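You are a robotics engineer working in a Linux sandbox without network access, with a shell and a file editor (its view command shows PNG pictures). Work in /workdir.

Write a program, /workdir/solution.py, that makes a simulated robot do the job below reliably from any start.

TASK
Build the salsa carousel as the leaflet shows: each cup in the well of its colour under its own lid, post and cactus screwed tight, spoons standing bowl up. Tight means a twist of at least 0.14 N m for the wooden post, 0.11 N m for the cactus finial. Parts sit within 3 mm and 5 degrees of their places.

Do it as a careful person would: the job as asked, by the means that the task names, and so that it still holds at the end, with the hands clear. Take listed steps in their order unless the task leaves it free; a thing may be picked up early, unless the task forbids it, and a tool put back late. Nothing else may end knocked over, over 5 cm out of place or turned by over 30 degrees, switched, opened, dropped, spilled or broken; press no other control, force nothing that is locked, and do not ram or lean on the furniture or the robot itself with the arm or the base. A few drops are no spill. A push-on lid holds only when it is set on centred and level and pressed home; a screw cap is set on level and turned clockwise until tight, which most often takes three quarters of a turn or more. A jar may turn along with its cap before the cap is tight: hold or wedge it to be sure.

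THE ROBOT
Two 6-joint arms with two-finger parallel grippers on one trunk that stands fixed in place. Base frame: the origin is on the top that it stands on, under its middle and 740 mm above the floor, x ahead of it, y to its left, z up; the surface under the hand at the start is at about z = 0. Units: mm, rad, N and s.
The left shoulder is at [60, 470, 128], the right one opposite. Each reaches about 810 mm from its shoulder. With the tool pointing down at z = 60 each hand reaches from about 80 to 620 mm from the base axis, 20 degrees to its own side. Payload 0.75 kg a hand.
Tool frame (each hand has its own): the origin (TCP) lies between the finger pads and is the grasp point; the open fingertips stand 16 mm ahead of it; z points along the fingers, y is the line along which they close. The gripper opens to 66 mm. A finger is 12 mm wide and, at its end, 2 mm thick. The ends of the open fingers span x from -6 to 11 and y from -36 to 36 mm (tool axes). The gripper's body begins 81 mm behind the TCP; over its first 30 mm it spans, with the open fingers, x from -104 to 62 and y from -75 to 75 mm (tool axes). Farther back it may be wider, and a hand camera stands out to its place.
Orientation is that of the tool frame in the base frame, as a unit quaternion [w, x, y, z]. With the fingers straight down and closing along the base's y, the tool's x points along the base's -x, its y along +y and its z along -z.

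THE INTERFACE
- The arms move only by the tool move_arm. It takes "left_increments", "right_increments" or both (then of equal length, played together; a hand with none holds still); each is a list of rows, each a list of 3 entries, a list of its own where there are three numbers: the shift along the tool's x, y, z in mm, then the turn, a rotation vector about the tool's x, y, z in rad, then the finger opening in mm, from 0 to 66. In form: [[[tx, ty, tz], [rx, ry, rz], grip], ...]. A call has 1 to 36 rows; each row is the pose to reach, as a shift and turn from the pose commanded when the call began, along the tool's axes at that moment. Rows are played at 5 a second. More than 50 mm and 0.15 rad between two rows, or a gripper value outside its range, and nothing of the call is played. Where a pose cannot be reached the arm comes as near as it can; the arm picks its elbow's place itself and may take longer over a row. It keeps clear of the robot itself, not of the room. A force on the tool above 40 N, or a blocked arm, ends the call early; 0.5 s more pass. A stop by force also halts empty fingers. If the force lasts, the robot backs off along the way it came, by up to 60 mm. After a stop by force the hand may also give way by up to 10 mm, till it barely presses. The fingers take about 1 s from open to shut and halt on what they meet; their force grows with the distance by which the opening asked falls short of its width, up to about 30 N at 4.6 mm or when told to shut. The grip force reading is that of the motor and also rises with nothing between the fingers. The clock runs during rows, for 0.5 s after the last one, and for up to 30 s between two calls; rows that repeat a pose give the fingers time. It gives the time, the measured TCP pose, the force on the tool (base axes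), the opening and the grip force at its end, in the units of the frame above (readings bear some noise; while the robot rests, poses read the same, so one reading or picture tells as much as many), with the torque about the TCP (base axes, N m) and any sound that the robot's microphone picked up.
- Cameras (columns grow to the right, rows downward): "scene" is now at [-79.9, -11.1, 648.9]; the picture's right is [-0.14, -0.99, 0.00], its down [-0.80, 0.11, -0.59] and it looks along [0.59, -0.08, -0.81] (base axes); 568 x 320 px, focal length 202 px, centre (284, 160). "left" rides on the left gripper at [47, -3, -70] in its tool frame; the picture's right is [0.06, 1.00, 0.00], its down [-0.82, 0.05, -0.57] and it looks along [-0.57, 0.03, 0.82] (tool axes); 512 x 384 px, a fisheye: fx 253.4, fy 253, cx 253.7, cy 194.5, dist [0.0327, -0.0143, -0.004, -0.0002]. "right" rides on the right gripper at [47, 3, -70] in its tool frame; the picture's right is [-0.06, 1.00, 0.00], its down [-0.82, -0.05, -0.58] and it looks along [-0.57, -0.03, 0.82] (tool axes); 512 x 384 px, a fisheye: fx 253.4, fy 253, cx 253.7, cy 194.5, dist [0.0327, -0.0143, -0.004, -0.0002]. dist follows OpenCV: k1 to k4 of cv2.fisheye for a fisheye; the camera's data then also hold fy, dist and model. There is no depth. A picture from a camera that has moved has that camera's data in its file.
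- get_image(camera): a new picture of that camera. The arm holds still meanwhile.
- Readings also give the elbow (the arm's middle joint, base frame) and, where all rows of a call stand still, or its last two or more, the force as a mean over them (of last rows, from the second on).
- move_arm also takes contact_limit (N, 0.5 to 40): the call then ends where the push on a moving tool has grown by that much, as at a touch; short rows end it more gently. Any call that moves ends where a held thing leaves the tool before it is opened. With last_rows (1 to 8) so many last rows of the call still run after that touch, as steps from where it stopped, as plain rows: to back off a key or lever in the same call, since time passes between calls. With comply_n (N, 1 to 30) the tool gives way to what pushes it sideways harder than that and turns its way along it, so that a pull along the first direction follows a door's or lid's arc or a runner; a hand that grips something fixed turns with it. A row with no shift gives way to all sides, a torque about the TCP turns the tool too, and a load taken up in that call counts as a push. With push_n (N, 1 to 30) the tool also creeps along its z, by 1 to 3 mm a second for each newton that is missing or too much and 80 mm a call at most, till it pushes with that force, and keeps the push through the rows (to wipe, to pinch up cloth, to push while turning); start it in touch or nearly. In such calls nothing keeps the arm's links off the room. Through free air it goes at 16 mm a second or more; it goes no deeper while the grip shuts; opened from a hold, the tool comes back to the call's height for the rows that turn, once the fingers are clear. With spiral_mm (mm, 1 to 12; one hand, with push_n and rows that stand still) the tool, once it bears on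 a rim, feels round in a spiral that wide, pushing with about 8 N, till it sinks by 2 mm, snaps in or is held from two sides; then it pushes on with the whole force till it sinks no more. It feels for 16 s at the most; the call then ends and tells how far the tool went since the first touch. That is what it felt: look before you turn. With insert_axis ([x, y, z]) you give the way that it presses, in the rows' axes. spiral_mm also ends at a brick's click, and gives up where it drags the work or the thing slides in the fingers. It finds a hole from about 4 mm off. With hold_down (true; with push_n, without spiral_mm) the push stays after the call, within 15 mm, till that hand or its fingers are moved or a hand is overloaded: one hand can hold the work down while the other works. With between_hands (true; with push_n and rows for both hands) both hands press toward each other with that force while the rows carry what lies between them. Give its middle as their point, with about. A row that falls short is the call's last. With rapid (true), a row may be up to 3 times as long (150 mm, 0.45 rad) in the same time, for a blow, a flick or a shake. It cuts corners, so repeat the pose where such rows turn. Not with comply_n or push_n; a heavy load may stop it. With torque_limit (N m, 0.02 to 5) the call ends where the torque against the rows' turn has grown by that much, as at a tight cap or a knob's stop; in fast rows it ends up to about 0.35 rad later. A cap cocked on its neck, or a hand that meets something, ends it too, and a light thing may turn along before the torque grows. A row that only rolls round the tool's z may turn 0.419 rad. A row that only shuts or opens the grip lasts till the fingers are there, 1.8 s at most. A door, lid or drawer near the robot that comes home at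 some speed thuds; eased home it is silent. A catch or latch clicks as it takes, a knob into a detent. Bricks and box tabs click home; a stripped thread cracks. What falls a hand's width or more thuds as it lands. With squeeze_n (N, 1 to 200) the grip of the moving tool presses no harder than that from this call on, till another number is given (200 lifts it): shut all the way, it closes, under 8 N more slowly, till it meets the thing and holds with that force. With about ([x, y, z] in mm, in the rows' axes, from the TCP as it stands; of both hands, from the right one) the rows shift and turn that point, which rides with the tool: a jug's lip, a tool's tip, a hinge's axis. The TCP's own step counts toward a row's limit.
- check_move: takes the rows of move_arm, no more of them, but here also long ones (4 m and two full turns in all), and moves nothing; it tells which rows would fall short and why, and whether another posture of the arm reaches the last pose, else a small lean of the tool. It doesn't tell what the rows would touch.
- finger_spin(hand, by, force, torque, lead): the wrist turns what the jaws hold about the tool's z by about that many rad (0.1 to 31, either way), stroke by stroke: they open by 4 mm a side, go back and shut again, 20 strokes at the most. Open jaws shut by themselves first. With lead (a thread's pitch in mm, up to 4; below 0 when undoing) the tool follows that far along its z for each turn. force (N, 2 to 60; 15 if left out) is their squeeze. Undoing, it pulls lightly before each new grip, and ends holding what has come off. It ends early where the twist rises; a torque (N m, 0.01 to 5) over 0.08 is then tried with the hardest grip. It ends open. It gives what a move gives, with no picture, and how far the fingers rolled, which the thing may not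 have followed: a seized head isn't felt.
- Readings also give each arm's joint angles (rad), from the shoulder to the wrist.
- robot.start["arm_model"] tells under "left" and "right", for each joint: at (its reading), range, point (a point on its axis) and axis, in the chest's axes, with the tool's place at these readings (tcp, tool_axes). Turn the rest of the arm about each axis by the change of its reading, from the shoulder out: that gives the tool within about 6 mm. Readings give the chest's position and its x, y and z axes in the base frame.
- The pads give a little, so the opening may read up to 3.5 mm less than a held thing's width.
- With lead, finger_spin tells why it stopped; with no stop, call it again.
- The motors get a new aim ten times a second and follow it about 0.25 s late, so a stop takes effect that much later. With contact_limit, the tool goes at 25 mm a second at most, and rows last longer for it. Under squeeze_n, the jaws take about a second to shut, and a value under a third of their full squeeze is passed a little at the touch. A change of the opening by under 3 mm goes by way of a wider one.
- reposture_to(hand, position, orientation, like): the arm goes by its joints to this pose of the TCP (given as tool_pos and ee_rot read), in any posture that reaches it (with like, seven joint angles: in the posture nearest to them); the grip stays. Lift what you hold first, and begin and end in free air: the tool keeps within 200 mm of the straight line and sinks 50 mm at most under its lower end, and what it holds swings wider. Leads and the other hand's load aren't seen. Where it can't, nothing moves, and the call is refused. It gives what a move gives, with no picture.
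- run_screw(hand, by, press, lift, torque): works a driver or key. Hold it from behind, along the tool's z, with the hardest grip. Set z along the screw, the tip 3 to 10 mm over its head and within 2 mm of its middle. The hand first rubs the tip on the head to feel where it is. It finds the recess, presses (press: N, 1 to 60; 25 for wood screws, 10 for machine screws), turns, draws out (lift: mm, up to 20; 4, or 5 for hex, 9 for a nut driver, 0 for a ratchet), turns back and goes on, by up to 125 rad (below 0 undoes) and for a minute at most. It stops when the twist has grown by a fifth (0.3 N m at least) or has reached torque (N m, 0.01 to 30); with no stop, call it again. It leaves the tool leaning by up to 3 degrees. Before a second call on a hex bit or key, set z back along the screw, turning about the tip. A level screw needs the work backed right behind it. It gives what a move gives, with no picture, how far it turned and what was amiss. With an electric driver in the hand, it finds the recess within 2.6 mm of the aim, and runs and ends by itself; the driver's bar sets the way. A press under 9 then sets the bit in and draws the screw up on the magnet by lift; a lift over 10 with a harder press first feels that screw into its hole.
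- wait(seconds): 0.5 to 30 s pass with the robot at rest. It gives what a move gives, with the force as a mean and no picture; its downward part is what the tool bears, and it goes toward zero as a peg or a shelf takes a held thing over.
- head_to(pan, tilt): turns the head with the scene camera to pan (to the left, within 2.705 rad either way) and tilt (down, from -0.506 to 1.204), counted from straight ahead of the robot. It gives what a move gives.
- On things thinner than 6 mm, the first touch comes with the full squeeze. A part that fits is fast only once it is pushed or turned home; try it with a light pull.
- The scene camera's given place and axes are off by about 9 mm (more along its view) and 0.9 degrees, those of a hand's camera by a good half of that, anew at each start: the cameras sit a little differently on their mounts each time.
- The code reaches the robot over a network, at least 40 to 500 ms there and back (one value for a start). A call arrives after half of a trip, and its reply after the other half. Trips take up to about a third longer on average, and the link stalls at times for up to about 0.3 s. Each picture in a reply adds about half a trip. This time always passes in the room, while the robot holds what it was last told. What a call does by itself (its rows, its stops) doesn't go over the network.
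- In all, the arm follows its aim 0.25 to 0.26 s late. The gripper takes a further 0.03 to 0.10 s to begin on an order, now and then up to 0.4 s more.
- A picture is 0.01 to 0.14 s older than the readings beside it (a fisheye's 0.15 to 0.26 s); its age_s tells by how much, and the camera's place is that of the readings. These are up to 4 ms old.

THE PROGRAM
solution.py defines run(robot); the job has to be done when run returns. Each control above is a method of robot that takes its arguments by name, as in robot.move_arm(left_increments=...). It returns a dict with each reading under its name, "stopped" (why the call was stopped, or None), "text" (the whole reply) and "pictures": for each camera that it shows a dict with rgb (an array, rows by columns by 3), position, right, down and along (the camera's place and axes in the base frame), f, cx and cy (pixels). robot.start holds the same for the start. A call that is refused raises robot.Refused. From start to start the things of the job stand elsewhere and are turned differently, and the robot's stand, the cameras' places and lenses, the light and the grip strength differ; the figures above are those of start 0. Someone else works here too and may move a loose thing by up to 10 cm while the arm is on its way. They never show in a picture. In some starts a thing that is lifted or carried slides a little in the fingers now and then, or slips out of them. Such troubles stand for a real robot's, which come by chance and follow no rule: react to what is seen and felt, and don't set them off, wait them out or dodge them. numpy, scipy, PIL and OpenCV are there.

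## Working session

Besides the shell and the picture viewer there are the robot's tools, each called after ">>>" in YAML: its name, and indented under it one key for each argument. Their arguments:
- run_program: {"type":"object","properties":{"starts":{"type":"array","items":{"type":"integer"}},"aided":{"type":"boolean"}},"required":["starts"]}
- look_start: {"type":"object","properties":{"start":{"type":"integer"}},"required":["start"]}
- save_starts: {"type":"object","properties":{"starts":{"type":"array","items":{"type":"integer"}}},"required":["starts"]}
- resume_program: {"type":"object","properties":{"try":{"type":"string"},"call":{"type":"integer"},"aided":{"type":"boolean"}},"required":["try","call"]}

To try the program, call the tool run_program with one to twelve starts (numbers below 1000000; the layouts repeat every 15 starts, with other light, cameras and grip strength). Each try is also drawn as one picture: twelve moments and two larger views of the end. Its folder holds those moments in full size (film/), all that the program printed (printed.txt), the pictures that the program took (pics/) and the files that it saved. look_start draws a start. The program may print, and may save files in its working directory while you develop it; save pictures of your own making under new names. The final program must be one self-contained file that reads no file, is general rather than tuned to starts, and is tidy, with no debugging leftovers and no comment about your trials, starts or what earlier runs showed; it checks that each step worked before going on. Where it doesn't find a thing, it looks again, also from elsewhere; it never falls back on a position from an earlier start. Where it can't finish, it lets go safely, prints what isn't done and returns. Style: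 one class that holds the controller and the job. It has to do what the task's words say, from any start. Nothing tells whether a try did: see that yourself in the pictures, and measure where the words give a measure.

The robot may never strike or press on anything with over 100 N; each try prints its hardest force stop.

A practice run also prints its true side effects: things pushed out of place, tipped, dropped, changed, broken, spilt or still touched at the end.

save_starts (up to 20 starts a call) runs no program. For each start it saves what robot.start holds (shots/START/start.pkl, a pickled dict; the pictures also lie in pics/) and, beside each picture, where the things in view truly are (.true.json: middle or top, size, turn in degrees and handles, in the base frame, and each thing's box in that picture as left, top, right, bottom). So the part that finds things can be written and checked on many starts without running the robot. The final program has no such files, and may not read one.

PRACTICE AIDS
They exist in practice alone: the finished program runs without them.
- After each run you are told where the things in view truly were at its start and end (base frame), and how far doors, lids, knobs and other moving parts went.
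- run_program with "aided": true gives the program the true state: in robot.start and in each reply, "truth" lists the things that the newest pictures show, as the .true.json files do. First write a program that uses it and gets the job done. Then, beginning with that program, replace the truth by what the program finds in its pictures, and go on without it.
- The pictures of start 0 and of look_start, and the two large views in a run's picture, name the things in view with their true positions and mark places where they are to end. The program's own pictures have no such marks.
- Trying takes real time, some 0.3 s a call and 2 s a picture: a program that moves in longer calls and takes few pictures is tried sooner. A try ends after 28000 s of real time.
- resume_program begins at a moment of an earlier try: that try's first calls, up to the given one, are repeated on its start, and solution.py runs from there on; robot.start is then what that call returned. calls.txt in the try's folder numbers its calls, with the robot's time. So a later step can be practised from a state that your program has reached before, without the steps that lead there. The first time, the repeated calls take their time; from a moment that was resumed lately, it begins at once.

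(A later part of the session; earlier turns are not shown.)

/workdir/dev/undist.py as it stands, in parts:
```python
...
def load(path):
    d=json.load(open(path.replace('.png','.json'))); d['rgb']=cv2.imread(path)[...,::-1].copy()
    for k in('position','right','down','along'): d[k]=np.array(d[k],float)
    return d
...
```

```bash
cd /workdir; cat dev/p2_vision.py dev/p3_kin.py
```

```text
# ---------------------------------------------------------------------------------------------
# Vision. Things are found by matching drawn templates, and measured by fitting their edges.
# A scene is a list of (body, pose).

OPPONENT = np.array([[0.25, 0.25, 0.25], [0.71, -0.71, 0], [0.41, 0.41, -0.82]], np.float32)
RGB = np.array(list(COLOURS.values()), np.float32)
TABLE_LOW, TABLE_HIGH = np.array([-60, -620]), np.array([660, 660])


def tint(rgb):
    """Log brightness and two hues that hardly change with the light."""
    total = rgb.sum(-1, keepdims=True) + 40
    return np.concatenate([0.2 * np.log(total), rgb @ OPPONENT[1:].T * 2 / total], -1).astype(np.float32)


TINTS = tint(RGB) - tint(RGB[0])


def make_view(picture):
    rgb = np.asarray(picture["rgb"]).astype(np.float32)
    axes = rotation_of(np.stack([picture["right"], picture["down"], picture["along"]], 1))
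    dist = picture["dist"] if picture.get("model") == "fisheye" else None
    unlit = cv2.morphologyEx((cv2.blur(rgb, (5, 5)).max(2) < 9).astype(np.uint8), cv2.MORPH_OPEN, np.ones((9, 9)))
    return SimpleNamespace(
        pose=pose(picture["position"], axes), rgb=rgb, dist=dist, blind=cv2.dilate(unlit, np.ones((11, 11))) > 0,
        focal=np.array([picture["f"], picture.get("fy", picture["f"])]), centre=np.array([picture["cx"], picture["cy"]]))


def fisheye_stretch(dist, angle):
    square = angle * angle
    return 1 + square * (dist[0] + square * (dist[1] + square * (dist[2] + square * dist[3])))


def project(view, points):
    local = (points - view.pose[:3, 3]) @ view.pose[:3, :3]
    if view.dist is None:
        return view.centre + view.focal * local[..., :2] / np.maximum(local[..., 2:], 1e-3)
    radius = np.hypot(local[..., :1], local[..., 1:2]) + 1e-9
    angle = np.minimum(np.arctan2(radius, local[..., 2:]), 1.6)
    return view.centre + view.focal * local[..., :2] / radius * angle * fisheye_stretch(view.dist, angle)


def rays(view, pixels):
    plane = (np.asarray(pixels, float) - view.centre) / view.focal
    radius = np.hypot(plane[..., :1], plane[..., 1:]) + 1e-12
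    angle = np.arctan(radius) if view.dist is None else np.minimum(radius, 1.6)
    for _ in range(0 if view.dist is None else 3):
        angle = np.minimum(radius / fisheye_stretch(view.dist, angle), 1.6)
    return np.concatenate([plane * np.sin(angle) / radius, np.cos(angle)], -1) @ view.pose[:3, :3].T


def at_height(view, pixels, height):
    direction, eye = rays(view, pixels), view.pose[:3, 3]
    return eye + direction * (height - eye[2]) / np.minimum(direction[..., 2:], -1e-3)


def on_table(points):
    return ((points[..., :2] > TABLE_LOW) & (points[..., :2] < TABLE_HIGH)).all(-1)


def pixel_grid(left, top, columns, rows, step):
    return np.stack(np.meshgrid(left + step * np.arange(columns), top + step * np.arange(rows)), -1)


def visible(view, pixels):
    rows, columns = view.blind.shape
    x, y = pixels[..., 0], pixels[..., 1]
    blind = view.blind[np.clip(y, 0, rows - 1).astype(int), np.clip(x, 0, columns - 1).astype(int)]
    return (x > 2) & (x < columns - 3) & (y > 2) & (y < rows - 3) & ~blind


def blind_out(view, points, margin):
    """Leaves the hull of these points out of every measurement."""
    ahead = points[(points - view.pose[:3, 3]) @ view.pose[:3, 2] > 5]
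    if len(ahead) > 2:
        mask = np.zeros(view.blind.shape, np.uint8)
        hull = cv2.convexHull(np.clip(project(view, ahead), -3000, 3000).round().astype(np.int32))
        view.blind |= cv2.dilate(cv2.fillConvexPoly(mask, hull, 1), np.ones((2 * margin + 1,) * 2)) > 0


def develop(view):
    """Evens out the light and the colour cast, taking the bare table as grey."""
    small, (rows, columns) = view.rgb[2::4, 2::4], view.blind.shape
    grid = pixel_grid(2, 2, small.shape[1], small.shape[0], 4)
    hue = tint(small)
    bare = on_table(at_height(view, grid, 0)) & ~view.blind[2::4, 2::4] & (np.hypot(hue[..., 1], hue[..., 2]) < 0.12)
    if bare.sum() < 100:
        bare = ~view.blind[2::4, 2::4]
    bare &= small.sum(2) > 0.55 * np.percentile(small.sum(2)[bare], 70)
    view.rgb = view.rgb * (RGB[0] / np.maximum(np.median(small[bare], 0), 20))
    view.image, hue = view.rgb @ OPPONENT.T, tint(view.rgb[2::4, 2::4])
    weight = (bare & (np.hypot(hue[..., 1], hue[..., 2]) < 0.05)).astype(np.float32)
    ground = cv2.GaussianBlur((hue - tint(RGB[0])) * weight[..., None], (0, 0), 5)
    ground /= cv2.GaussianBlur(weight, (0, 0), 5)[..., None] + 0.02
    view.tint = (tint(view.rgb) - tint(RGB[0]) - cv2.resize(ground, (columns, rows))) * ~view.blind[..., None]
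    smooth = cv2.GaussianBlur(view.image, (0, 0), 1.0)
    view.slope = np.stack(np.gradient(smooth, axis=(1, 0)), 2) * ~view.blind[..., None, None]


def hit_piece(piece, origin, directions):
    """Distance along each ray to the piece and the material there, in the piece's frame."""
    with np.errstate(all="ignore"):
        if piece.outline is None:
            planes = np.stack([(-piece.half - origin) / directions, (piece.half - origin) / directions])
            enter, leave = planes.min(0).max(1), planes.max(0).min(1)
            return np.where((enter < leave) & (enter > 0), enter, np.inf), np.full(len(enter), piece.material)
        (r0, z0), (r1, z1), rise = piece.outline[:-1].T, piece.outline[1:].T, directions[:, 2:]
        slope = (r1 - r0) / np.where(z0 == z1, 1, z1 - z0)
        radius = r0 + slope * (origin[2] - z0)
        flat, across = (directions[:, :2] ** 2).sum(1)[:, None], (directions[:, :2] @ origin[:2])[:, None]
        a, b = flat - (slope * rise) ** 2, across - radius * slope * rise
        root = np.sqrt(b * b - a * (origin[:2] @ origin[:2] - radius ** 2))
        depth = np.full(a.shape, np.inf)
        for t in ((-b - root) / a, (-b + root) / a):
            height = origin[2] + t * rise
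            depth = np.where((t > 0) & (t < depth) & ((height - z0) * (height - z1) <= 0), t, depth)
        t = (z0 - origin[2]) / rise
        r = np.sqrt(origin[:2] @ origin[:2] + 2 * t * across + t * t * flat)
        depth = np.where(z0 == z1, np.where((t > 0) & ((r - r0) * (r - r1) <= 0), t, np.inf), depth)
    return depth.min(1), piece.material[depth.argmin(1)]


def cast(view, pixels, scene):
    """The material, the number of the body and its distance at each pixel."""
    eye, directions = view.pose[:3, 3], rays(view, pixels.reshape(-1, 2))
    depth = np.full(len(directions), np.inf)
    material, owner = np.zeros(len(depth), int), np.full(len(depth), -1)

    def passing(chosen, centre, radius):
        offset = centre - eye
        return chosen[offset @ offset - (directions[chosen] @ offset) ** 2 < radius ** 2]

    for number, (body, where) in enumerate(scene):
        near = passing(np.arange(len(depth)), apply(where, body.middle), body.bound)
        for piece in body.pieces if len(near) else ():
            frame = where @ piece.pose
            hits = passing(near, frame[:3, 3], np.linalg.norm(piece.half))
            if len(hits):
                found, made_of = hit_piece(piece, (eye - frame[:3, 3]) @ frame[:3, :3], directions[hits] @ frame[:3, :3])
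                closer = found < depth[hits]
                hits = hits[closer]
                depth[hits], material[hits], owner[hits] = found[closer], made_of[closer], number
    return [array.reshape(pixels.shape[:-1]) for array in (material, owner, depth)]


def line_points(start, end, step):
    count = int(np.clip(np.linalg.norm(end - start) / step + 0.7, 1, 60))
    return start + ((np.arange(count) + 0.5) / count)[:, None] * (end - start), np.tile(unit(end - start), (count, 1))


def piece_contour(piece, eye, step):
    """Runs of points, with their tangents, where a piece may show an edge."""
    if piece.outline is None:
        corners = np.array(list(product((-1, 1), repeat=3)))
        return [line_points(a * piece.half, b * piece.half, step)
                for a, b in combinations(corners, 2) if (a != b).sum() == 1]
    runs = []
    for radius, height in piece.outline[piece.outline[:, 0] > 0]:
        angles = np.linspace(0, 2 * np.pi, int(np.clip(2 * np.pi * radius / step, 12, 160)), endpoint=False)
        outward = np.stack([np.cos(angles), np.sin(angles), 0 * angles], 1)
        runs.append((radius * outward + height * UP, outward[:, [1, 0, 2]] * [-1, 1, 0]))
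    for (r0, z0), (r1, z1) in zip(piece.outline[:-1], piece.outline[1:]):
        cosine = (r0 + (r1 - r0) * (eye[2] - z0) / (z1 - z0)) / (np.hypot(*eye[:2]) + 1e-9) if z0 != z1 else 1
        for side in (-1, 1) if abs(cosine) < 1 else ():
            outward = level(heading(eye) + side * np.arccos(cosine))
            runs.append(line_points(r0 * outward + z0 * UP, r1 * outward + z1 * UP, step))
    return runs


def edge_normals(view, points, tangents):
    pixels = project(view, points)
    along = unit(project(view, points + 0.05 * tangents) - pixels)
    return pixels, along[:, ::-1] * [1, -1]


def body_edges(view, body, where, others):
    """The edges that a body should show, each with the step in colour across it."""
    eye, points, tangents = view.pose[:3, 3], [], []
    step = min(np.linalg.norm(apply(where, body.middle) - eye) * 4 / view.focal[0], body.bound / 6)
    for piece in body.pieces:
        for run, along in piece_contour(piece, apply(inverse(where @ piece.pose), eye), step):
            points.append(apply(piece.pose, run))
            tangents.append(along @ piece.pose[:3, :3].T)
    points = np.vstack(points)
    pixels, normals = edge_normals(view, apply(where, points), np.vstack(tangents) @ where[:3, :3].T)
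    seen = visible(view, pixels)
    points, pixels, normals = points[seen], pixels[seen], normals[seen]
    material, owner, depth = cast(view, np.stack([pixels - 0.15 * normals, pixels + 0.15 * normals]),
                                  [(body, where), *others])
    contrast = (RGB[material[1]] - RGB[material[0]]) @ OPPONENT.T
    distance = np.linalg.norm(apply(where, points) - eye, axis=1)
    real = ((np.linalg.norm(contrast, axis=1) > 18) & (material != MATERIAL["mixed"]).all(0)
            & (np.where(owner == 0, depth, np.inf).min(0) < np.inf) & (depth.min(0) > distance - 6))
    return SimpleNamespace(points=points[real], normals=normals[real], contrast=unit(contrast[real]))


def seek_edges(view, pixels, edges, reach):
    """How far along each normal the likeliest edge lies, and how strong it is."""
    pitch = 0.5 if reach < 5 else 1.0
    offsets = np.arange(-reach - 2 * pitch, reach + 2.01 * pitch, pitch)
    line = pixels[:, None] + offsets[None, :, None] * edges.normals[:, None]
    profile = 0
    for aside in (-1, 0, 1):
        where = (line + aside * (edges.normals[:, None, ::-1] * [-1, 1])).astype(np.float32)
        profile = profile + cv2.remap(view.image, where, None, cv2.INTER_CUBIC, borderMode=cv2.BORDER_REPLICATE) / 3
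    slope = (profile[:, 2:] - profile[:, :-2]) / (2 * pitch)
    strength = np.maximum(np.einsum("nkc,nc->nk", slope, edges.contrast), 0) ** 2 / (np.linalg.norm(slope, axis=2) + 1e-6)
    before, at, after = strength[:, :-2], strength[:, 1:-1], strength[:, 2:]
    score = at * ((at >= after) & (at > before) & visible(view, line[:, 2:-2])) * np.exp(-0.5 * (offsets[2:-2] / reach) ** 2)
    best = np.arange(len(pixels)), score.argmax(1)
    curve = np.minimum(before[best] - 2 * at[best] + after[best], -1e-6)
    return offsets[2:-2][best[1]] + 0.5 * pitch * np.clip((before[best] - after[best]) / curve, -1, 1), score[best]


def pixel_jacobian(view, points, about):
    """The pixels of some points, and how a twist about a point moves them."""
    pixels = project(view, points)
    shift = np.stack([project(view, points + 0.01 * axis) - pixels for axis in np.eye(3)], 2) * 100
    return pixels, np.concatenate([shift, np.cross((points - about)[:, None], shift)], 2)


def best_shift(view, pixels, edges, spread):
    """The shift in the picture, likely under this spread, at which the edges show best."""
    reach = int(min(3 * np.sqrt(spread.diagonal().max()), 44) / 2) + 1
    shifts = pixel_grid(-2 * reach, -2 * reach, 2 * reach + 1, 2 * reach + 1, 2).reshape(-1, 2)
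    few = slice(None, None, len(pixels) // 90 + 1)
    spots = np.clip(pixels[few].round().astype(int) + shifts[:, None], 0, np.array(view.blind.shape[::-1]) - 1)
    slope = np.einsum("snac,na->snc", view.slope[spots[..., 1], spots[..., 0]], edges.normals[few].astype(np.float32))
    match = (slope * edges.contrast[few]).sum(2) / (np.linalg.norm(slope, axis=2) + 4)
    return shifts[np.argmax(match.mean(1) - 0.006 * (shifts @ np.linalg.inv(spread) * shifts).sum(1))]


def fit_pose(view, find_edges, where, spread):
    """Fits a pose, known to within this covariance of its twist, to the edges in the picture.

    Gives the pose, the information that the picture holds on it, and the share of edges that showed.
    """
    first, edges, prior = where, find_edges(where), np.linalg.inv(spread)
    result = SimpleNamespace(pose=where, information=None, share=0.0, count=len(edges.points))
    if result.count < 12:
        return result
    pixels, jacobian = pixel_jacobian(view, apply(where, edges.points), where[:3, 3])
    mean = jacobian.mean(0)
    blur, reaches = mean @ spread @ mean.T + 0.25 * np.eye(2), (4, 2.5, 2)
    if blur.diagonal().max() > 3:
        where = twisted(where, spread @ mean.T @ np.linalg.solve(blur, best_shift(view, pixels, edges, blur)))
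        reaches = (7, 4, 2.5, 2)
    for reach in reaches:
        if reach > 2 and where is not first:
            edges = find_edges(where)
        if len(edges.points) < 12:
            return result
        pixels = project(view, apply(where, edges.points))
        offsets, strength = seek_edges(view, pixels, edges, reach)
        target, trust = pixels + offsets[:, None] * edges.normals, np.clip(strength / 3 - 1, 0, 1)
        for scale in (reach / 2, reach / 3, reach / 4):
            pixels, jacobian = pixel_jacobian(view, apply(where, edges.points), where[:3, 3])
            jacobian, miss = np.einsum("na,nak->nk", edges.normals, jacobian), ((target - pixels) * edges.normals).sum(1)
            weight = trust / (1 + (miss / scale) ** 2) / (2 * scale) ** 2
            information, pull = jacobian.T @ (jacobian * weight[:, None]), jacobian.T @ (weight * miss)
            step = np.linalg.solve(information + prior, pull - prior @ twist_between(first, where))
            where = twisted(where, step)
    return SimpleNamespace(pose=where, information=information, pull=pull - information @ step, count=len(miss),
                           share=np.mean((trust > 0.5) & (abs(miss) < 1.2)))


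def colour_spots(view, colour, size, height, count):
    """Places on the table, at this height, that show the most of a colour."""
    wanted = TINTS[MATERIAL[colour]]
    along = view.tint @ wanted / (wanted @ wanted)
    astray = np.linalg.norm(view.tint - along[..., None] * wanted, axis=2) / np.linalg.norm(wanted)
    likeness = np.clip(np.minimum(along, 1) - 1.5 * astray, 0, 1).astype(np.float32)
    columns, rows = (TABLE_HIGH - TABLE_LOW) // 3
    grid = np.dstack([pixel_grid(*TABLE_LOW, columns, rows, 3), np.full((rows, columns), height)])
    plan = cv2.remap(likeness, project(view, grid).astype(np.float32), None, cv2.INTER_LINEAR)
    plan = cv2.GaussianBlur(plan, (0, 0), size / 6)
    peaks = (plan == cv2.dilate(plan, np.ones((int(size / 3) * 2 + 1,) * 2))) & (plan > 0.02)
    return grid[peaks][np.argsort(-plan[peaks])[:count]]


def match_template(view, scene, reach):
    """Slides a drawing of the scene over the picture, up to reach mm. Gives the best score and shift."""
    body, where = scene[0]
    centre = apply(where, body.middle)
    corners = project(view, np.vstack([apply(place, shape.points) for shape, place in scene]))
    step = max(1, int(np.ptp(corners, axis=0).max() / 30))
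    if step > 14:
        return 0.0, np.zeros(3)
    left, top = np.floor(corners.min(0)) - 3 * step
    columns, rows = (np.ptp(corners, axis=0) / step).astype(int) + 7
    material, owner, _ = cast(view, pixel_grid(left - step / 4, top - step / 4, 2 * columns, 2 * rows, step / 2), scene)
    drawing = cv2.GaussianBlur(cv2.resize(TINTS[material], (columns, rows), interpolation=cv2.INTER_AREA), (0, 0), 0.6)
    support = cv2.dilate((owner[::2, ::2] >= 0).astype(np.float32), np.ones((5, 5)))
    slack = int(np.clip(reach * view.focal[0] / np.linalg.norm(centre - view.pose[:3, 3]) / step, 2, 40))
    fine = pixel_grid(left - (slack + 0.25) * step, top - (slack + 0.25) * step,
                      2 * (columns + 2 * slack), 2 * (rows + 2 * slack), step / 2).astype(np.float32)
    patch = cv2.resize(cv2.remap(view.tint, fine, None, cv2.INTER_LINEAR), None, fx=0.5, fy=0.5,
                       interpolation=cv2.INTER_AREA)
    energy = cv2.matchTemplate((patch ** 2).sum(2), support, cv2.TM_CCORR) + (drawing ** 2).sum()
    score = 2 * cv2.matchTemplate(patch, drawing, cv2.TM_CCORR) / (energy + 1e-6)
    _, best, _, spot = cv2.minMaxLoc(score)
    return best, at_height(view, project(view, centre) + (np.array(spot) - slack) * step, centre[2]) - centre

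# ---------------------------------------------------------------------------------------------
# Arm kinematics. An error vector describes how the true arm differs from the one that is read.

JOINTS = [0, 1, 3, 4, 5, 6]
OFFSETS, SAG, BASE, LINKS, WRIST, DRIFT = (
    slice(0, 6), slice(6, 9), slice(9, 15), slice(15, 21), slice(21, 27), slice(27, 33))
DRIFT_SIGMA = np.r_[[0.4] * 3, [0.002] * 3]
ERROR_SIGMA = np.r_[0.015, 0.02, 0.02, 0.045, 0.045, 0.045, [0.008] * 3, 5, 5, 3, [0.008] * 3, [2.0] * 6,
                    1, 1, 2, [0.005] * 3, DRIFT_SIGMA]
NO_ERROR = np.zeros(len(ERROR_SIGMA))
PLAY = np.array([3, 12, 8.5, 4, 4, 4]) / 1000  # How far friction holds each joint behind its command.
DOWN = np.diag([-1.0, 1.0, -1.0])


def make_chain(model, chest):
    """The arm with all its joints at zero, where it stands straight up."""
    chain = SimpleNamespace(
        points=np.array(model["point"], float)[JOINTS] + chest, axes=unit(np.array(model["axis"], float)[JOINTS]),
        tool=pose(np.array(model["tcp"]) + chest, rotation_of(np.array(model["tool_axes"]).T)),
        limits=np.array(model["range"])[JOINTS])
    chain.tool, chain.points, chain.axes = forward(chain, -np.array(model["at"])[JOINTS])
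    return chain


def forward(chain, joints, error=NO_ERROR):
    """Tool pose, joint points and joint axes at these joint angles."""
    angles, shoulder = joints + error[OFFSETS], chain.points[1]
    upper, fore = np.sin(joints[1]), np.sin(joints[1] + joints[2])
    angles[[1, 2, 4]] += error[SAG] * [upper + fore, fore, np.sin(joints[1] + joints[2] + joints[4])]
    rotation = turn(error[BASE][3:])
    shift = error[BASE][:3] + shoulder - rotation @ shoulder
    points, axes = np.empty((6, 3)), np.empty((6, 3))
    for j in range(6):
        if j in (2, 3):
            shift = shift + rotation @ error[LINKS][3 * j - 6:3 * j - 3]
        points[j], axes[j] = rotation @ chain.points[j] + shift, rotation @ chain.axes[j]
        rotation = rotation @ turn(chain.axes[j] * angles[j])
        shift = points[j] - rotation @ chain.points[j]
    tool = pose(shift, rotation) @ chain.tool @ pose(error[WRIST][:3], turn(error[WRIST][3:]))
    return twisted(tool, error[DRIFT]), points, axes


def ideal_joints(chain, target):
    """Joint angles of a flawless arm, elbow up and wrist bent down, or None out of reach."""
    shoulder, elbow, wrist = chain.points[[1, 2, 4]]
    upper, fore = np.linalg.norm(elbow - shoulder), np.linalg.norm(wrist - elbow)
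    reach = apply(target @ inverse(chain.tool), wrist) - shoulder
    bend = (reach @ reach - upper ** 2 - fore ** 2) / (2 * upper * fore)
    if abs(bend) >= 1:
        return None
    bend = np.arccos(bend)
    lean = np.arctan2(np.hypot(*reach[:2]), reach[2]) - np.arctan2(fore * np.sin(bend), upper + fore * np.cos(bend))
    hand = (turn_z(heading(reach)) @ turn([0, lean + bend, 0])).T @ target[:3, :3] @ chain.tool[:3, :3].T
    crook = np.arctan2(*(elbow - shoulder)[[0, 2]])
    sense = np.sign(chain.axes[:, 2])
    return np.array([sense[0] * heading(reach), lean - crook, bend + crook, sense[3] * heading(hand[:, 2]),
                     np.arccos(np.clip(hand[2, 2], -1, 1)), sense[5] * np.arctan2(hand[2, 1], -hand[2, 0])])


def solve_joints(chain, target, error=NO_ERROR, rounds=3):
    """Joint readings at which the true tool is at the target, or None."""
    aim, joints = target, ideal_joints(chain, target)
    for _ in range(rounds):
        if joints is None:
            return None
        aim = aim @ inverse(forward(chain, joints, error)[0]) @ target
        joints = ideal_joints(chain, aim)
    inside = joints is not None and (joints > chain.limits[:, 0] + 0.03).all() and (joints < chain.limits[:, 1] - 0.03).all()
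    return joints if inside and joints[2] > 0.36 and joints[4] > 0.2 else None


def refine_joints(chain, joints, position):
    """Sharpens rounded joint readings by the tool's position."""
    tool, points, axes = forward(chain, joints)
    jacobian = np.cross(axes, tool[:3, 3] - points).T
    return joints + jacobian.T @ np.linalg.solve(jacobian @ jacobian.T + 300 ** 2 * np.eye(3), position - tool[:3, 3])


def error_jacobian(chain, joints, error):
    tool = forward(chain, joints, error)[0]
    return np.stack([twist_between(tool, forward(chain, joints, error + step)[0]) / step.max()
                     for step in np.diag(ERROR_SIGMA * 1e-3)], 1)


def eased(length):
    """Fractions of a way that is this many full steps long, starting and ending gently."""
    time = np.linspace(0, 1, int(np.ceil(1.25 * length + min(length, 1.0))) + 1)[1:]
    return np.where(time < 0.2, time ** 2 / 0.32, np.where(time > 0.8, 1 - (1 - time) ** 2 / 0.32, (time - 0.1) / 0.8))


# ---------------------------------------------------------------------------------------------
# The gripper's shape, and clearances.

PAD = np.array([3.7, 0.0, 13.0])  # Where a thing is held: the middle of the pads, just behind their tips.
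MAX_OPENING = 66.0
FINGER_OUTLINE = [((8.7, 1.67, 16), (19.4, 25.4, -38), 16), ((-1.2, 0, 16), (-27, 7.1, -55), 26),
                  ((8.7, 0, 16), (-1.2, 0, 16), 5)]
FINGER_HULLS = [[(8.7, 0, 16), (-1.2, 0, 16), (8.7, 1.7, 16), (-30, 7.5, -63), (19.4, 25.4, -38), (19.4, 5, -38),
                 (15, 26, -63)],
                [(x, y, z) for x, z in ((20, -40), (28, -46), (31, -54), (28, -62), (22, -81), (-35, -81), (-30, -63))
                 for y in (6.5, 29)]]
PALM = np.array([(x, y, z, 16) for x in np.linspace(-94, 52, 8) for y in np.linspace(-65, 65, 7)
                 for z in (-91, -120, -150) if z == -91 or x in (-94, 52) or abs(y) == 65] + [(47, 0, -76, 18)])
MAST = make_body(rod(52, 0, 45, "iron"), rod(26, 45, 560, "iron"))
ARM_BASE = make_body(rod(108, 0, 20, "iron"), rod(72, 20, 90, "iron"), rod(55, 90, 170, "iron"),
                     slab((110, 110, 80), "iron", (-130, 0, 40)))


def on_fingers(points, opening):
    """Points on one shut finger, repeated on both fingers at this opening."""
    points = np.array(points, float)
    points[:, 1] += opening / 2
    mirrored = points.copy()
    mirrored[:, 1] *= -1
    return [points, mirrored]


def finger_edges(view, tool, opening):
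    runs = [(start + np.linspace(0.05, 0.75, count)[:, None] * np.subtract(end, start), np.subtract(end, start))
            for start, end, count in FINGER_OUTLINE]
    points = np.vstack(on_fingers(np.vstack([run for run, _ in runs]), opening))
    tangents = np.vstack(on_fingers(np.vstack([np.tile(unit(along), (len(run), 1)) for run, along in runs]), 0))
    inside = np.repeat(np.vstack(on_fingers([(5, 6, -12)], opening)), len(points) // 2, 0)
    pixels, normals = edge_normals(view, apply(tool, points), tangents @ tool[:3, :3].T)
    normals *= np.sign(((pixels - project(view, apply(tool, inside))) * normals).sum(1))[:, None]
    return SimpleNamespace(points=points, normals=normals, contrast=np.tile([1.0, 0, 0], (len(points), 1)))


def hand_balls(opening):
    """Balls (x, y, z, radius) that fill the gripper."""
    finger = [(x, y, 16 - back, 0.05 * back) for back in (0, 4, 8, 13, 19, 26, 34, 43, 54, 66, 80)
              for x in np.linspace(-1.2 - 0.36 * back, 8.7 + (0.2 if back < 55 else 0.3) * back, 3)
              for y in (0.1 * back, min(1.7 + 0.44 * back, 29))]
    return np.vstack([*on_fingers(finger, opening), PALM])


def make_solids(scene):
    pieces = [(piece, where @ piece.pose) for body, where in scene for piece in body.pieces]
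    return SimpleNamespace(frames=np.array([frame for _, frame in pieces]), half=np.array([p.half for p, _ in pieces]),
                           turned=np.array([piece.outline is not None for piece, _ in pieces]))


def distances(solids, points):
    """The distance from each point to the nearest solid, where that is under 60 mm."""
    centres, reach = solids.frames[:, :3, 3], np.einsum("mij,mj->mi", abs(solids.frames[:, :3, :3]), solids.half) + 60
    near = ((centres + reach > points.min(0)) & (centres - reach < points.max(0))).all(1)
    local = abs((points - centres[near, None]) @ solids.frames[near, :3, :3])
    beyond, turned = local - solids.half[near, None], solids.turned[near]
    beyond[turned, :, 0] = np.hypot(local[turned, :, 0], local[turned, :, 1]) - solids.half[near][turned, :1]
    beyond[turned, :, 1] = -1e3
    return (np.linalg.norm(np.maximum(beyond, 0), axis=2) + np.minimum(beyond.max(2), 0)).min(0, initial=60)
```

```bash
cd /workdir; cat dev/base0.py dev/lib.py dev/det1.py dev/sheet.py; cat solution.py | tail -25; ls runs/004_start0 runs/007_start17; cat runs/007_start17/printed.txt | head -30
```

```text
import numpy as np, pickle, time
from scipy.spatial.transform import Rotation as Rot
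def Rq(q): return Rot.from_quat([q[1],q[2],q[3],q[0]]).as_matrix()
DOWN=np.diag([-1.,1,-1])
Rx=lambda a:Rot.from_euler('x',a,degrees=True).as_matrix()
Ry=lambda a:Rot.from_euler('y',a,degrees=True).as_matrix()
Rz=lambda a:Rot.from_euler('z',a,degrees=True).as_matrix()
class C:
    def __init__(s,robot):
        s.r=robot; s.last=robot.start; s.log=[('start',robot.start)]
        s.cmd={h:(np.array(robot.start[h+'_tool_pos'],float),Rq(robot.start[h+'_ee_rot'])) for h in('left','right')}
        s.g={'left':66,'right':66}
    def go(s,h,p,R,g=None,step=40,**kw):
        p0,R0=s.cmd[h]; p=np.array(p,float)
        if g is None: g=s.g[h]
        s.g[h]=g
        d=R0.T@(p-p0); w=Rot.from_matrix(R0.T@R).as_rotvec()
        n=int(max(1,np.ceil(np.linalg.norm(d)/step),np.ceil(np.linalg.norm(w)/.14)))
        rows=[[list(map(float,d*k/n)),list(map(float,w*k/n)),g] for k in range(1,n+1)]
        o=s.r.move_arm(**{h+'_increments':rows},**kw); s.last=o
        s.cmd[h]=(p,R)
        e=np.array(o[h+'_tool_pos'])-p; ew=np.degrees(Rot.from_matrix(Rq(o[h+'_ee_rot'])@R.T).as_rotvec())
        extra=[l for l in o['text'].split('\n') if not l.startswith(('t:','left_','right_','chest','head','left joints','right joints'))]
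        print(h,p.round(0),'err',e.round(1),ew.round(1),o['stopped'],extra)
        s.log.append(('move',h,p,R,o))
        if o['stopped'] or np.linalg.norm(e)>25: s.cmd[h]=(np.array(o[h+'_tool_pos'],float),Rq(o[h+'_ee_rot']))
        return o
    def pic(s,h):
        o=s.r.get_image(camera=h); s.log.append(('pic',h,o['pictures'][h],s.last,o.get('truth'))); return o
    def save(s): pickle.dump(s.log,open('log.pkl','wb'))
    def view(s,h,P,yaw,back,z,tilt=0):
        R=Rz(yaw)@Ry(-tilt)@DOWN
        p=np.array([P[0],P[1],z])-back*Rz(yaw)[:,0]
        s.go(h,p,R); s.pic(h)
import os,pickle,glob,time,json
_d=os.path.dirname(os.path.abspath(__file__))
for _f in ('p0_geom','p1_shapes','p2_vision','p3_kin'): exec(compile(open(f'{_d}/{_f}.py').read(),_f,'exec'))
from sheet import sheet
np.set_printoptions(precision=2,suppress=True,linewidth=200)
def Rq(q): return Rotation.from_quat([q[1],q[2],q[3],q[0]]).as_matrix()
def loadlog(run): return pickle.load(open(glob.glob(f'/workdir/runs/{run}*/log.pkl')[0],'rb'))
from lib import *
def rest(body,R):
    return pose([0,0,-(body.points@R.T)[:,2].min()],R)
def stances(body,pitches,period):
    out=[]
    for p in pitches:
        per=period if p in(0,180) else 360
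        for y in (np.arange(0,per,22.5 if per>30 else 5)-(per/2 if per<=30 else 0) if per else [0]):
            out.append(rest(body,turn_z(np.radians(y))@turn([0,np.radians(p),0])@turn_z(np.pi/2 if p==90 else 0)))
    return out
K={'leaflet':(leaflet_body(),'print',[0],25),'wooden turntable':(turntable_body(),'wood',[0],360),'carousel foot':(FOOT,'iron',[0],0),'rack':(RACK,'pine',[0],180),'block':(PEG_BLOCK,'pine',[0],180),
 'glide ring':(RING,'white',[0],0),'brass collar':(COLLAR,'brass',[0],0),'post':(POST,'wood',[0,90],0),'cactus':(cactus_body(),'green',[0,90],180)}
for c in WELL_COLOURS: K[c+' salsa cup']=(cup_body(c),c,[0],0); K[c+' cup lid']=(lid_body(c),c,[0],0)
if __name__=='__main__':
  import sys
  ims=[]
  for s in map(int,sys.argv[1:]):
    e=[x for x in loadlog(f'007_start{s}') if x[0]=='pic'][0]; v=make_view(e[2]); develop(v); T={t['name']:t for t in (e[4]['things'] if isinstance(e[4],dict) else e[4])}
    im=cv2.resize(np.clip(v.rgb,0,255).astype(np.uint8),None,fx=1.7,fy=1.7); t0=time.time(); print('==',s)
    for n,(b,c,pit,per) in K.items():
        res=[]
        for spot in colour_spots(v,c,min(b.bound,60),b.middle[2] if n!='leaflet' else 100,6):
            best=(0,None)
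            for st in stances(b,pit,per):
                w=pose((spot-apply(st,b.middle))*[1,1,0])@st
                sc,sh=match_template(v,[(b,w)],b.bound*.8)
                if sc>best[0]: best=(sc,pose(sh)@w)
            if best[1] is None: continue
            w=best[1]; sc,sh=match_template(v,[(b,w)],10); res.append((sc,pose(sh)@w))
        res.sort(key=lambda r:-r[0]); w=res[0][1]
        d=[r for r in res if np.linalg.norm(r[1][:2,3]-w[:2,3])>40]
        print(f'{n:18s} {res[0][0]:.2f} next {d[0][0] if d else 0:.2f}',w[:2,3].round(),'up',w[2,2].round(1),(w[:2,3]-T[n]['centre'][:2]).round() if n in T else '')
        for u in project(v,apply(w,b.points))*1.7+.35: cv2.circle(im,tuple(u.astype(int)),1,(255,0,255),-1)
    print(time.time()-t0); ims.append(im)
  sheet(ims,2)
import cv2,numpy as np,sys,glob
def sheet(ims,cols,out='/tmp/a.png',labels=None):
    ims=[np.ascontiguousarray(i) for i in ims]
    h=max(i.shape[0] for i in ims); w=max(i.shape[1] for i in ims)
    rows=(len(ims)+cols-1)//cols
    W=np.zeros((rows*h,cols*w,3),np.uint8)
    for k,i in enumerate(ims):
        y,x=(k//cols)*h,(k%cols)*w
        W[y:y+i.shape[0],x:x+i.shape[1]]=i
        if labels is not None: cv2.putText(W,str(labels[k]),(x+3,y+14),0,.5,(255,0,255),1)
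    cv2.imwrite(out,W[...,::-1])
if __name__=='__main__':
    run=glob.glob(f'/workdir/runs/{sys.argv[1]}*')[0]; fs=sorted(glob.glob(run+'/pics/*.png'))
    a,b,cols,sc=int(sys.argv[2]),int(sys.argv[3]),int(sys.argv[4]),float(sys.argv[5])
    sheet([cv2.resize(cv2.imread(f)[...,::-1],None,fx=sc,fy=sc,interpolation=cv2.INTER_AREA if sc<1 else cv2.INTER_CUBIC) for f in fs[a:b]],cols,labels=[f'{a+i}:'+f.split('/')[-1][:-4] for i,f in enumerate(fs[a:b])])
        n=int(max(1,np.ceil(np.linalg.norm(d)/step),np.ceil(np.linalg.norm(w)/.14)))
        rows=[[list(map(float,d*k/n)),list(map(float,w*k/n)),g] for k in range(1,n+1)]
        o=s.r.move_arm(**{h+'_increments':rows},**kw); s.last=o
        s.cmd[h]=(p,R)
        e=np.array(o[h+'_tool_pos'])-p; ew=np.degrees(Rot.from_matrix(Rq(o[h+'_ee_rot'])@R.T).as_rotvec())
        extra=[l for l in o['text'].split('\n') if not l.startswith(('t:','left_','right_','chest','head','left joints','right joints'))]
        print(h,p.round(0),'err',e.round(1),ew.round(1),o['stopped'],extra)
        s.log.append(('move',h,p,R,o))
        if o['stopped'] or np.linalg.norm(e)>25: s.cmd[h]=(np.array(o[h+'_tool_pos'],float),Rq(o[h+'_ee_rot']))
        return o
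    def pic(s,h):
        o=s.r.get_image(camera=h); s.log.append(('pic',h,o['pictures'][h],s.last,o.get('truth'))); return o
    def save(s): pickle.dump(s.log,open('log.pkl','wb'))
    def view(s,h,P,yaw,back,z,tilt=0):
        R=Rz(yaw)@Ry(-tilt)@DOWN
        p=np.array([P[0],P[1],z])-back*Rz(yaw)[:,0]
        s.go(h,p,R); s.pic(h)
def run(robot):
    c=C(robot)
    c.go('left',[330,470,250],DOWN); c.go('right',[330,-470,250],DOWN)
    c.last=robot.head_to(pan=0,tilt=1.0)
    c.pic('scene')
    for h in('left','right'):
        c.pic(h)
    c.save()
runs/004_start0:
calls.txt
film
film.png
log.pkl
pics
printed.txt
solution.py

runs/007_start17:
calls.txt
film
film.png
log.pkl
pics
printed.txt
solution.py
left [330. 470. 250.] err [-0.5  0.6 -1.2] [-0.9  0.5  0.3] None []
right [ 330. -470.  250.] err [ 2.4  0.  -1.3] [ 0.2  0.2 -0.3] None []
```

View /workdir/start0/pics/000_scene.png

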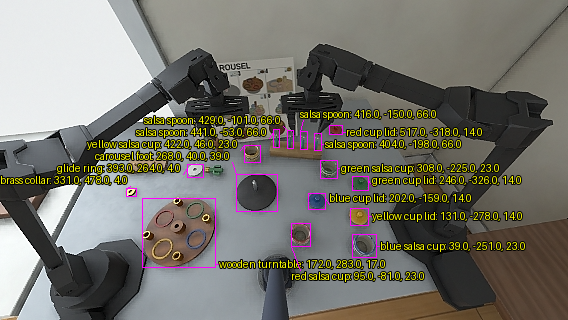

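```bash
cd /workdir; ls runs/004_start0/pics | head -80; cat shots/0/pics/000_scene.true.json | head -c 1500; echo; cat runs/004_start0/calls.txt | head -12; python3 - <<'E'
import pickle
s=pickle.load(open('shots/0/start.pkl','rb'))
print(s.keys()); print(s['arm_model']['left']); print({k:v for k,v in s['pictures']['left'].items() if k!='rgb'})
print(s['text'][:1500])
E
```

```text
000_left.json
000_left.png
000_right.json
000_right.png
000_scene.json
000_scene.png
003_left.json
003_left.png
006_left.json
006_left.png
008_left.json
008_left.png
010_left.json
010_left.png
013_left.json
013_left.png
016_left.json
016_left.png
018_left.json
018_left.png
021_left.json
021_left.png
023_left.json
023_left.png
025_left.json
025_left.png
028_left.json
028_left.png
031_left.json
031_left.png
033_left.json
033_left.png
036_left.json
036_left.png
038_left.json
038_left.png
040_left.json
040_left.png
043_left.json
043_left.png
047_left.json
047_left.png
049_left.json
049_left.png
051_left.json
051_left.png
054_left.json
054_left.png
056_left.json
056_left.png
059_left.json
059_left.png
061_left.json
061_left.png
063_left.json
063_left.png
065_left.json
065_left.png
068_left.json
068_left.png
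072_left.json
072_left.png
074_left.json
074_left.png
078_right.json
078_right.png
080_right.json
080_right.png
082_right.json
082_right.png
085_right.json
085_right.png
087_right.json
087_right.png
089_right.json
089_right.png
092_right.json
092_right.png
094_right.json
094_right.png
{"time_s": 0.0, "things": [{"name": "carousel foot", "centre": [268.0, 40.0, 39.0], "size": [140.0, 140.0, 77.0], "yaw": 97.0, "tilt": 0, "foot_top_z": [0.0, 77.0], "box": [236, 174, 277, 211]}, {"name": "glide ring", "centre": [393.0, 264.0, 4.0], "size": [54.0, 54.0, 8.0], "yaw": -158.0, "tilt": 0, "foot_top_z": [0.0, 8.0], "box": [187, 164, 203, 177]}, {"name": "brass collar", "centre": [331.0, 478.0, 4.0], "size": [28.0, 28.0, 8.0], "yaw": -169.0, "tilt": 0, "foot_top_z": [0.0, 8.0], "box": [126, 188, 136, 196]}, {"name": "wooden turntable", "centre": [172.0, 283.0, 17.0], "size": [210.0, 210.0, 34.0], "yaw": 99.0, "tilt": 0, "foot_top_z": [0.0, 34.0], "box": [142, 198, 215, 267]}, {"name": "red salsa cup", "centre": [95.0, -81.0, 23.0], "size": [56.0, 55.0, 46.0], "yaw": 25.0, "tilt": 0, "foot_top_z": [0.0, 46.0], "box": [291, 223, 310, 246]}, {"name": "red cup lid", "centre": [517.0, -318.0, 14.0], "size": [56.0, 56.0, 28.0], "yaw": -129.0, "tilt": 0, "foot_top_z": [0.0, 28.0], "box": [329, 125, 342, 134]}, {"name": "yellow salsa cup", "centre": [422.0, 46.0, 23.0], "size": [56.0, 55.0, 46.0], "yaw": 105.0, "tilt": 0, "foot_top_z": [0.0, 46.0], "box": [244, 145, 260, 162]}, {"name": "yellow cup lid", "centre": [131.0, -278.0, 14.0], "size": [56.0, 56.0, 28.0], "yaw": -2.0, "tilt": 0, "foot_top_z": [0.0, 28.0], "box": [350, 208, 368, 225]}, {"name": "blue salsa cup", "centre": [39.0, -251.0, 23.0], "size": [56.0, 55.0, 46.0], "yaw": 28.0, "tilt": 0, "foot_top_z": [0.0, 4
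1 1.7 s move_arm
2 4.1 s move_arm
3 4.4 s get_image
4 5.7 s move_arm
5 6.0 s get_image
6 7.3 s move_arm
7 7.6 s get_image
8 10.3 s move_arm
9 10.5 s get_image
10 13.1 s move_arm
11 13.3 s get_image
12 18.9 s move_arm
dict_keys(['stopped', 'text', 't', 'left_tool_pos', 'left_ee_rot', 'left_force', 'left_wrist_torque', 'left_gripper_width', 'left_grasp_force', 'left_joint angles', 'left_elbow', 'right_tool_pos', 'right_ee_rot', 'right_force', 'right_wrist_torque', 'right_gripper_width', 'right_grasp_force', 'right_joint angles', 'right_elbow', 'chest position', 'chest axes', 'head pan, tilt', 'pictures', 'arm_model'])
{'at': [0.9348, 0.43651, 0.0, 0.96342, 0.00175, 1.75859, 0.92747], 'range': [[-3.05433, 3.05433], [-1.81514, 1.22173], [0.0, 0.0], [0.03491, 3.10669], [-3.05433, 3.05433], [-1.8326, 2.19911], [-3.05433, 3.05433]], 'point': [[60.0, 470.0, -48.0], [60.0, 470.0, 0.0], [60.0, 470.0, 0.0], [167.4, 324.6, 246.7], [284.5, 166.0, 280.8], [343.0, 86.8, 297.8], [341.8, 88.1, 193.0]], 'axis': [[0.0, 0.0, -1.0], [0.8044, 0.594, 0.0], [0.0, 0.0, 0.0], [0.8044, 0.594, 0.0], [-0.5854, 0.7927, -0.1701], [0.8046, 0.5938, -0.0018], [0.0115, -0.0126, 0.9999]], 'slides': [False, False, False, False, False, False, False], 'tcp': [340.8, 89.3, 98.1], 'tool_axes': [[-0.9999, 0.0068, 0.0107], [0.0069, 0.9999, 0.0125], [-0.0107, 0.0125, -0.9999]]}
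{'position': array([294.6,  85.6, 295.6]), 'right': array([-0.0527,  0.9985,  0.0147]), 'down': array([0.8233, 0.0352, 0.5665]), 'along': array([ 0.5652,  0.042 , -0.8239]), 'f': 253.4, 'cx': 253.7, 'cy': 194.5, 'fy': 253.0, 'dist': array([ 0.0327, -0.0143, -0.004 , -0.0002]), 'model': 'fisheye', 'age_s': 0.235}
t: 0.0
left_tool_pos: [340.7, 89.3, 226.0]
left_ee_rot: [-0.005, 0.004, 1.0, 0.006]
left_force: [-0.4, 0.2, -0.4]
left_wrist_torque: [0.01, 0.01, -0.02]
left_gripper_width: 66.1
left_grasp_force: 0.1
left_joint angles: [0.935, 0.436, 0.0, 0.963, 0.002, 1.759, 0.927]
left_elbow: [168.3, 325.6, 375.6]
right_tool_pos: [325.1, -137.0, 226.6]
right_ee_rot: [-0.005, -0.003, 1.0, -0.006]
right_force: [-1.1, 0.3, 0.3]
right_wrist_torque: [0.02, -0.01, -0.03]
right_gripper_width: 66.1
right_grasp_force: 0.3
right_joint angles: [0.899, 0.241, 0.0, 1.258, 0.002, 1.658, 0.892]
right_elbow: [139.7, -369.0, 404.3]
chest position: [-0.0, -0.0, 127.9]
chest axes: [[1.0, 0.0, 0.0], [0.0, 1.0, 0.0], [0.0, 0.0, 1.0]]
head pan, tilt: [-0.138, 0.939]
```

```bash
cd /workdir; cat dev/calib.py dev/fit4.py dev/fing3.py dev/mot2.py; python3 dev/sheet.py 004 0 24 6 0.55
```

```text
from models0 import *
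import json
exec(open('old_p3_kin.py').read())
par.update(zf=7,rs=6,zsh=62.7,rt=4,c0=21.5,c1=21.5,c2=25.7,c3=27.5,c4=27.6,c5=27.9,c6=27,c7=24,b0=21,b1=37,zi=44.7,l1=27.7,lz0=4.2,lz1=7.4,lk=7,lz2=12)
def truth_scene(s,skip=()):
    T={}
    for c in('scene','left','right'): T.update({t['name']:t for t in json.load(open(f'../shots/{s}/pics/000_{c}.true.json'))['things']})
    def at(n): return pose([*T[n]['centre'][:2],0],turn_z(np.radians(T[n]['yaw'])))
    sc={'tt':(TT,at('wooden turntable')),'foot':(foot(par),at('carousel foot')),'collar':(collar(par),at('brass collar')),'ring':(ring(par),at('glide ring'))}
    for c in('red','green','blue','yellow'): sc[c+'cup']=(cup(par,c),at(c+' salsa cup')); sc[c+'lid']=(lid(par,c),at(c+' cup lid'))
    return {k:v for k,v in sc.items() if k not in skip}
def calibrate(run,s,skip=(),verbose=True):
    L=loadlog(run); st=L[0][1]; vs=views(run); sc=truth_scene(s,skip); out={}
    for h in('left','right'):
        ch=make_chain(st['arm_model'][h],np.array(st['chest position'])); mount=inverse(pose(st[h+'_tool_pos'],Rq(st[h+'_ee_rot'])))@make_view(st['pictures'][h]).pose
        hv=[v for v in vs if v.h==h]; e=NO_ERROR.copy()
        for v in hv: v.tool=v.pose0@inverse(mount); v.qq=solve_joints(ch,v.tool,v.q[JOINTS])
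        use=[v for v in hv if v.w>64]
        for rnd,(reaches,sig) in enumerate((((25,20,12,8,5,3),(10,4)),((8,5,3),(3,1)),((4,3,2),(1,.4)))):
            bundle(use,lambda p:list(sc.values()),{},[],reaches,sig)
            for it in range(4):
                H=np.diag(1/ERROR_SIGMA**2); g=-e/ERROR_SIGMA**2; H[DRIFT,DRIFT]*=1e6; R=[]
                for v in use:
                    J=camera_jacobian(ch,mount,v.qq,e); r=twist_between(camera_pose(ch,mount,v.qq,e),v.pose); w=1/((v.sd*3)**2+DRIFT_SIGMA**2)
                    if it: w=w/(1+(r*r*w).sum()/10)
                    H+=J.T@(J*w[:,None]); g+=J.T@(w*r); R.append(r)
                e=e+np.linalg.solve(H,g)
            for v in hv:
                v.fitpose=v.pose; v.pose=camera_pose(ch,mount,v.qq,e); v.prior=v.pose@inverse(v.pose0)@v.tool; v.mount0=mount; v.mount=twisted(mount,e[MOUNT])
        S=np.sqrt(np.diag(np.linalg.inv(H)))
        if verbose:
            print(h,'median resid',np.median(np.abs(R),0)*[1,1,1,57,57,57],'max',np.max(np.abs(R),0)*[1,1,1,57,57,57]); print(' off',np.degrees(e[OFFSETS]),'sag',np.degrees(e[SAG]),'base',e[BASE]*[1,1,1,57,57,57],'links',e[LINKS],'wrist',e[WRIST]*[1,1,1,57,57,57]); print(' mount',e[MOUNT]*[1,1,1,57,57,57],S[MOUNT]*[1,1,1,57,57,57])
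    return vs
if __name__=='__main__':
    pickle.dump(calibrate('005',1),open('/tmp/v005.pkl','wb'))
    pickle.dump(calibrate('004',0,['ring']),open('/tmp/v004.pkl','wb'))
from fit3 import *
def cactus(p):
    b=[lathe([(3,0,'brass'),(p['fr'],0,'tube'),(p['fr'],p['fh'],'brass'),(p['tr'],p['fh'],'cactus'),(p['tr'],p['th']-4),(p['tr']-1.5,p['th']-1.2),(p['tr']-4,p['th']),(0,p['th'])])]
    for s in(-1,1):
        b.append(lathe([(0,p['a0']-2,'cactus'),(p['ar'],p['a0']+2),(p['ar'],p['a1']-2.5),(p['ar']-2,p['a1']),(0,p['a1'])],(s*p['ax'],0,0)))
    b.append(lathe([(0,-p['ax'],'cactus'),(p['ar'],-p['ax']+3),(p['ar'],p['ax']-3),(0,p['ax'])],(0,0,p['a0']),turn([0,np.pi/2,0])))
    return b
p=dict(fr=11,fh=12,tr=8,th=62,ar=4.5,a0=29,a1=52,ax=19)
if __name__=='__main__':
    u=[v4[i] for i in (11,12,17,18,21,27,15,16,5,7)]
    def lying(p): return pose([p['x'],p['y'],p['z']],turn_z(p['yaw']/50)@turn([0,np.pi/2+p['pitch']/50,0])@turn_z(np.pi/2+p['roll']/50))
    q={**p,'x':382.,'y':220.,'z':11.,'yaw':np.radians(-98)*50,'pitch':0.,'roll':15.}
    bundle(u,lambda p:[(cactus(p),lying(p))],q,['x','y','yaw','roll','pitch'],(8,5,3),(.3,.1),ps=10)
    bundle(u,lambda p:[(cactus(p),lying(p))],q,list(q),(5,3,2,2,2),(.3,.1),ps=3)
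    ims=[draw(v,[(cactus(q),lying(q))],4,200) for v in u[:5]]
    u=v5[25:38:2]
    c=project(v5[25],np.array([210,490,30.])); a=onz(v5[25],(int(np.clip(c[0]-110,0,292))+340/2.8,int(np.clip(c[1]-110,0,164))+335/2.8),60); print(a)
    s={**{k:q[k] for k in p},'x':a[0],'y':a[1],'yaw':0.}
    st=lambda p:[(cactus(p),pose([p['x'],p['y'],0],turn_z(p['yaw']/50)))]
    bundle(u,st,s,['x','y','yaw'],(8,5,3),(.3,.1),ps=10)
    bundle(u,st,s,list(s),(5,3,2,2),(.3,.1),ps=3)
    ims+=[draw(v,st(s),4,200) for v in u[:5]]
    sheet(ims,5)
from dv import *
import copy
v5=pickle.load(open('/tmp/v005.pkl','rb')); v4=pickle.load(open('/tmp/v004.pkl','rb'))
cams=[]
def loc(v):
    u=copy.copy(v); u.blind=np.zeros_like(v.blind); return u
for vs in (v5[10:15],v5[17:22],[v4[i] for i in(0,12,17,22)],[v4[i] for i in(29,33,34,38)]):
    cams.append(dict(m0=vs[0].mount,m=vs[0].mount.copy(),vs=[loc(v) for v in vs],sig=np.r_[.7,.7,3,.003,.003,.01]))
for s in range(2,15):
    st=pickle.load(open(f'../shots/{s}/start.pkl','rb'))
    for h in('left','right'):
        v=make_view(st['pictures'][h]); v.w=st[h+'_gripper_width']; m=inverse(pose(st[h+'_tool_pos'],Rq(st[h+'_ee_rot'])))@v.pose
        cams.append(dict(m0=m,m=m.copy(),vs=[v],sig=np.r_[3.5,3.5,3.5,.008,.008,.008]))
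p=np.array([9,16.,-2,16,1.5,-14,20,22,-5.5,0.,1,4])
def lines(p):
    xa,za,xb,zb,ya,xc,xd,yd,xm,gap,ym,yc=p
    A,B,A2,C,D,M=map(np.array,([xa,gap,za],[xb,gap,zb],[xa,ya,za],[xc,yc,-55],[xd,yd,-38],[xm,ym,-5]))
    return [(A2,D,.03,.7,16),(M,C,.03,.9,20),(B,M,.1,.9,6),(A,B,.15,.85,5)]
def pts(p,w):
    P=[];T=[];inside=[]
    for side in(-1,1):
        f=lambda a:(a+[0,w/2,0])*[1,side,1]
        for a,b,s0,s1,n in lines(p):
            s=np.linspace(s0,s1,n)[:,None]; P.append(f(a+s*(b-a))); T.append(np.tile(unit(f(b)-f(a)),(n,1))); inside.append(np.tile(f(np.array([5,6,-12.])),(n,1)))
    return np.vstack(P),np.vstack(T),np.vstack(inside)
for it,reach in enumerate((25,25,18,18,18,12,12,8,8,5,5,3,3,2,2)):
    nf=len(p); H=np.zeros((nf+6*len(cams),)*2); g=np.zeros(len(H)); H[range(nf),range(nf)]=1/9 if it>2 else 1e4; H[1,1]=1e4
    res=[]
    for ic,c in enumerate(cams):
        ix=np.r_[np.arange(nf),nf+6*ic+np.arange(6)]
        for v in c['vs']:
            v.pose=c['m']; P,T,I=pts(p,v.w); uv=project(v,P); tg=unit(project(v,P+.05*T)-uv); n=np.stack([tg[:,1],-tg[:,0]],1); n*=np.sign(((uv-project(v,I))*n).sum(1))[:,None]
            off,stg=seek(v,uv,n,np.tile([1.,0,0],(len(n),1)),reach); uv,J=jacobian(v,P,n,c['m'][:3,3])
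            Jp=np.stack([(J[:,:3]*(pts(p+.01*e,v.w)[0]-P)).sum(1)/.01 for e in np.eye(nf)],1); J=np.hstack([Jp,-J]); sc=reach/3
            w=np.clip(stg/5-1,0,1)/(1+(off/sc)**2)/(1.5*sc)**2*(v.w>5)*(4 if ic<2 else 1)
            H[np.ix_(ix,ix)]+=J.T@(J*w[:,None]); g[ix]+=J.T@(w*off); res.append(np.median(abs(off)))
            v.uv=uv
        ix=ix[nf:]; H[ix,ix]+=1/c['sig']**2; g[ix]-=twist_between(c['m0'],c['m'])/c['sig']**2
    x=np.linalg.solve(H,g); p=p+x[:nf]
    for ic,c in enumerate(cams): c['m']=twisted(c['m'],x[nf+6*ic:][:6])
    print(reach,np.median(res).round(2),p)
print(np.sqrt(np.diag(np.linalg.inv(H)))[:nf+12])
D=np.array([twist_between(c['m0'],c['m'])*[1,1,1,57,57,57] for c in cams]); print(D[:4],D[4:].mean(0),D[4:].std(0)); print(np.round(res,2))
pickle.dump(cams[:2],open('/tmp/fing.pkl','wb'))
ims=[]
for v in (cams[1]['vs'][0],cams[0]['vs'][3],cams[0]['vs'][0],cams[1]['vs'][4]):
    im=cv2.resize((255*(v.rgb/255)**.55).astype(np.uint8),None,fx=2,fy=2)
    for u in v.uv: cv2.circle(im,(int(u[0]*32+8),int(u[1]*32+8)),24,(255,0,255),-1,cv2.LINE_AA,4)
    ims.append(im[200:])
sheet(ims,2)
from mot import *
for h in('left','right'):
  E=[];T1=[];T2=[];T3=[]
  for e in L:
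    if e[0] in('move','hold') and e[1]==h:
        _,h,p,R,o=e; q=np.array(o[h+'_joint angles'])[IX]; T=pose(o[h+'_tool_pos'],Rq(o[h+'_ee_rot'])); qm=ik(h,T,q); qc=ik(h,pose(p,R),q)
        J=fk(h,qm)[1].copy(); J[:3]/=1000; F=np.array(o[h+'_force']); M=np.array(o[h+'_wrist_torque'])
        E.append(qm-qc); T1.append(J[:3].T@F); T2.append(J[3:].T@M); T3.append(J[3:].T@np.cross(.2*T[:3,2],F))
  E,T1,T2,T3=map(np.array,(E,T1,T2,T3))
  s=slice(-80,-1) if sys.argv[1]=='005' else slice(0,None)
  for j in range(6):
    A=np.c_[T1[s,j],T2[s,j],T3[s,j],np.ones(len(E[s]))]; c=np.linalg.solve(A.T@A+1e-3*np.eye(4),A.T@E[s,j]*1000)
    print(h,j,'k',c.round(2),'rms',(E[s,j]*1000-A@c).std().round(2),'of',(E[s,j]*1000).std().round(2))
```

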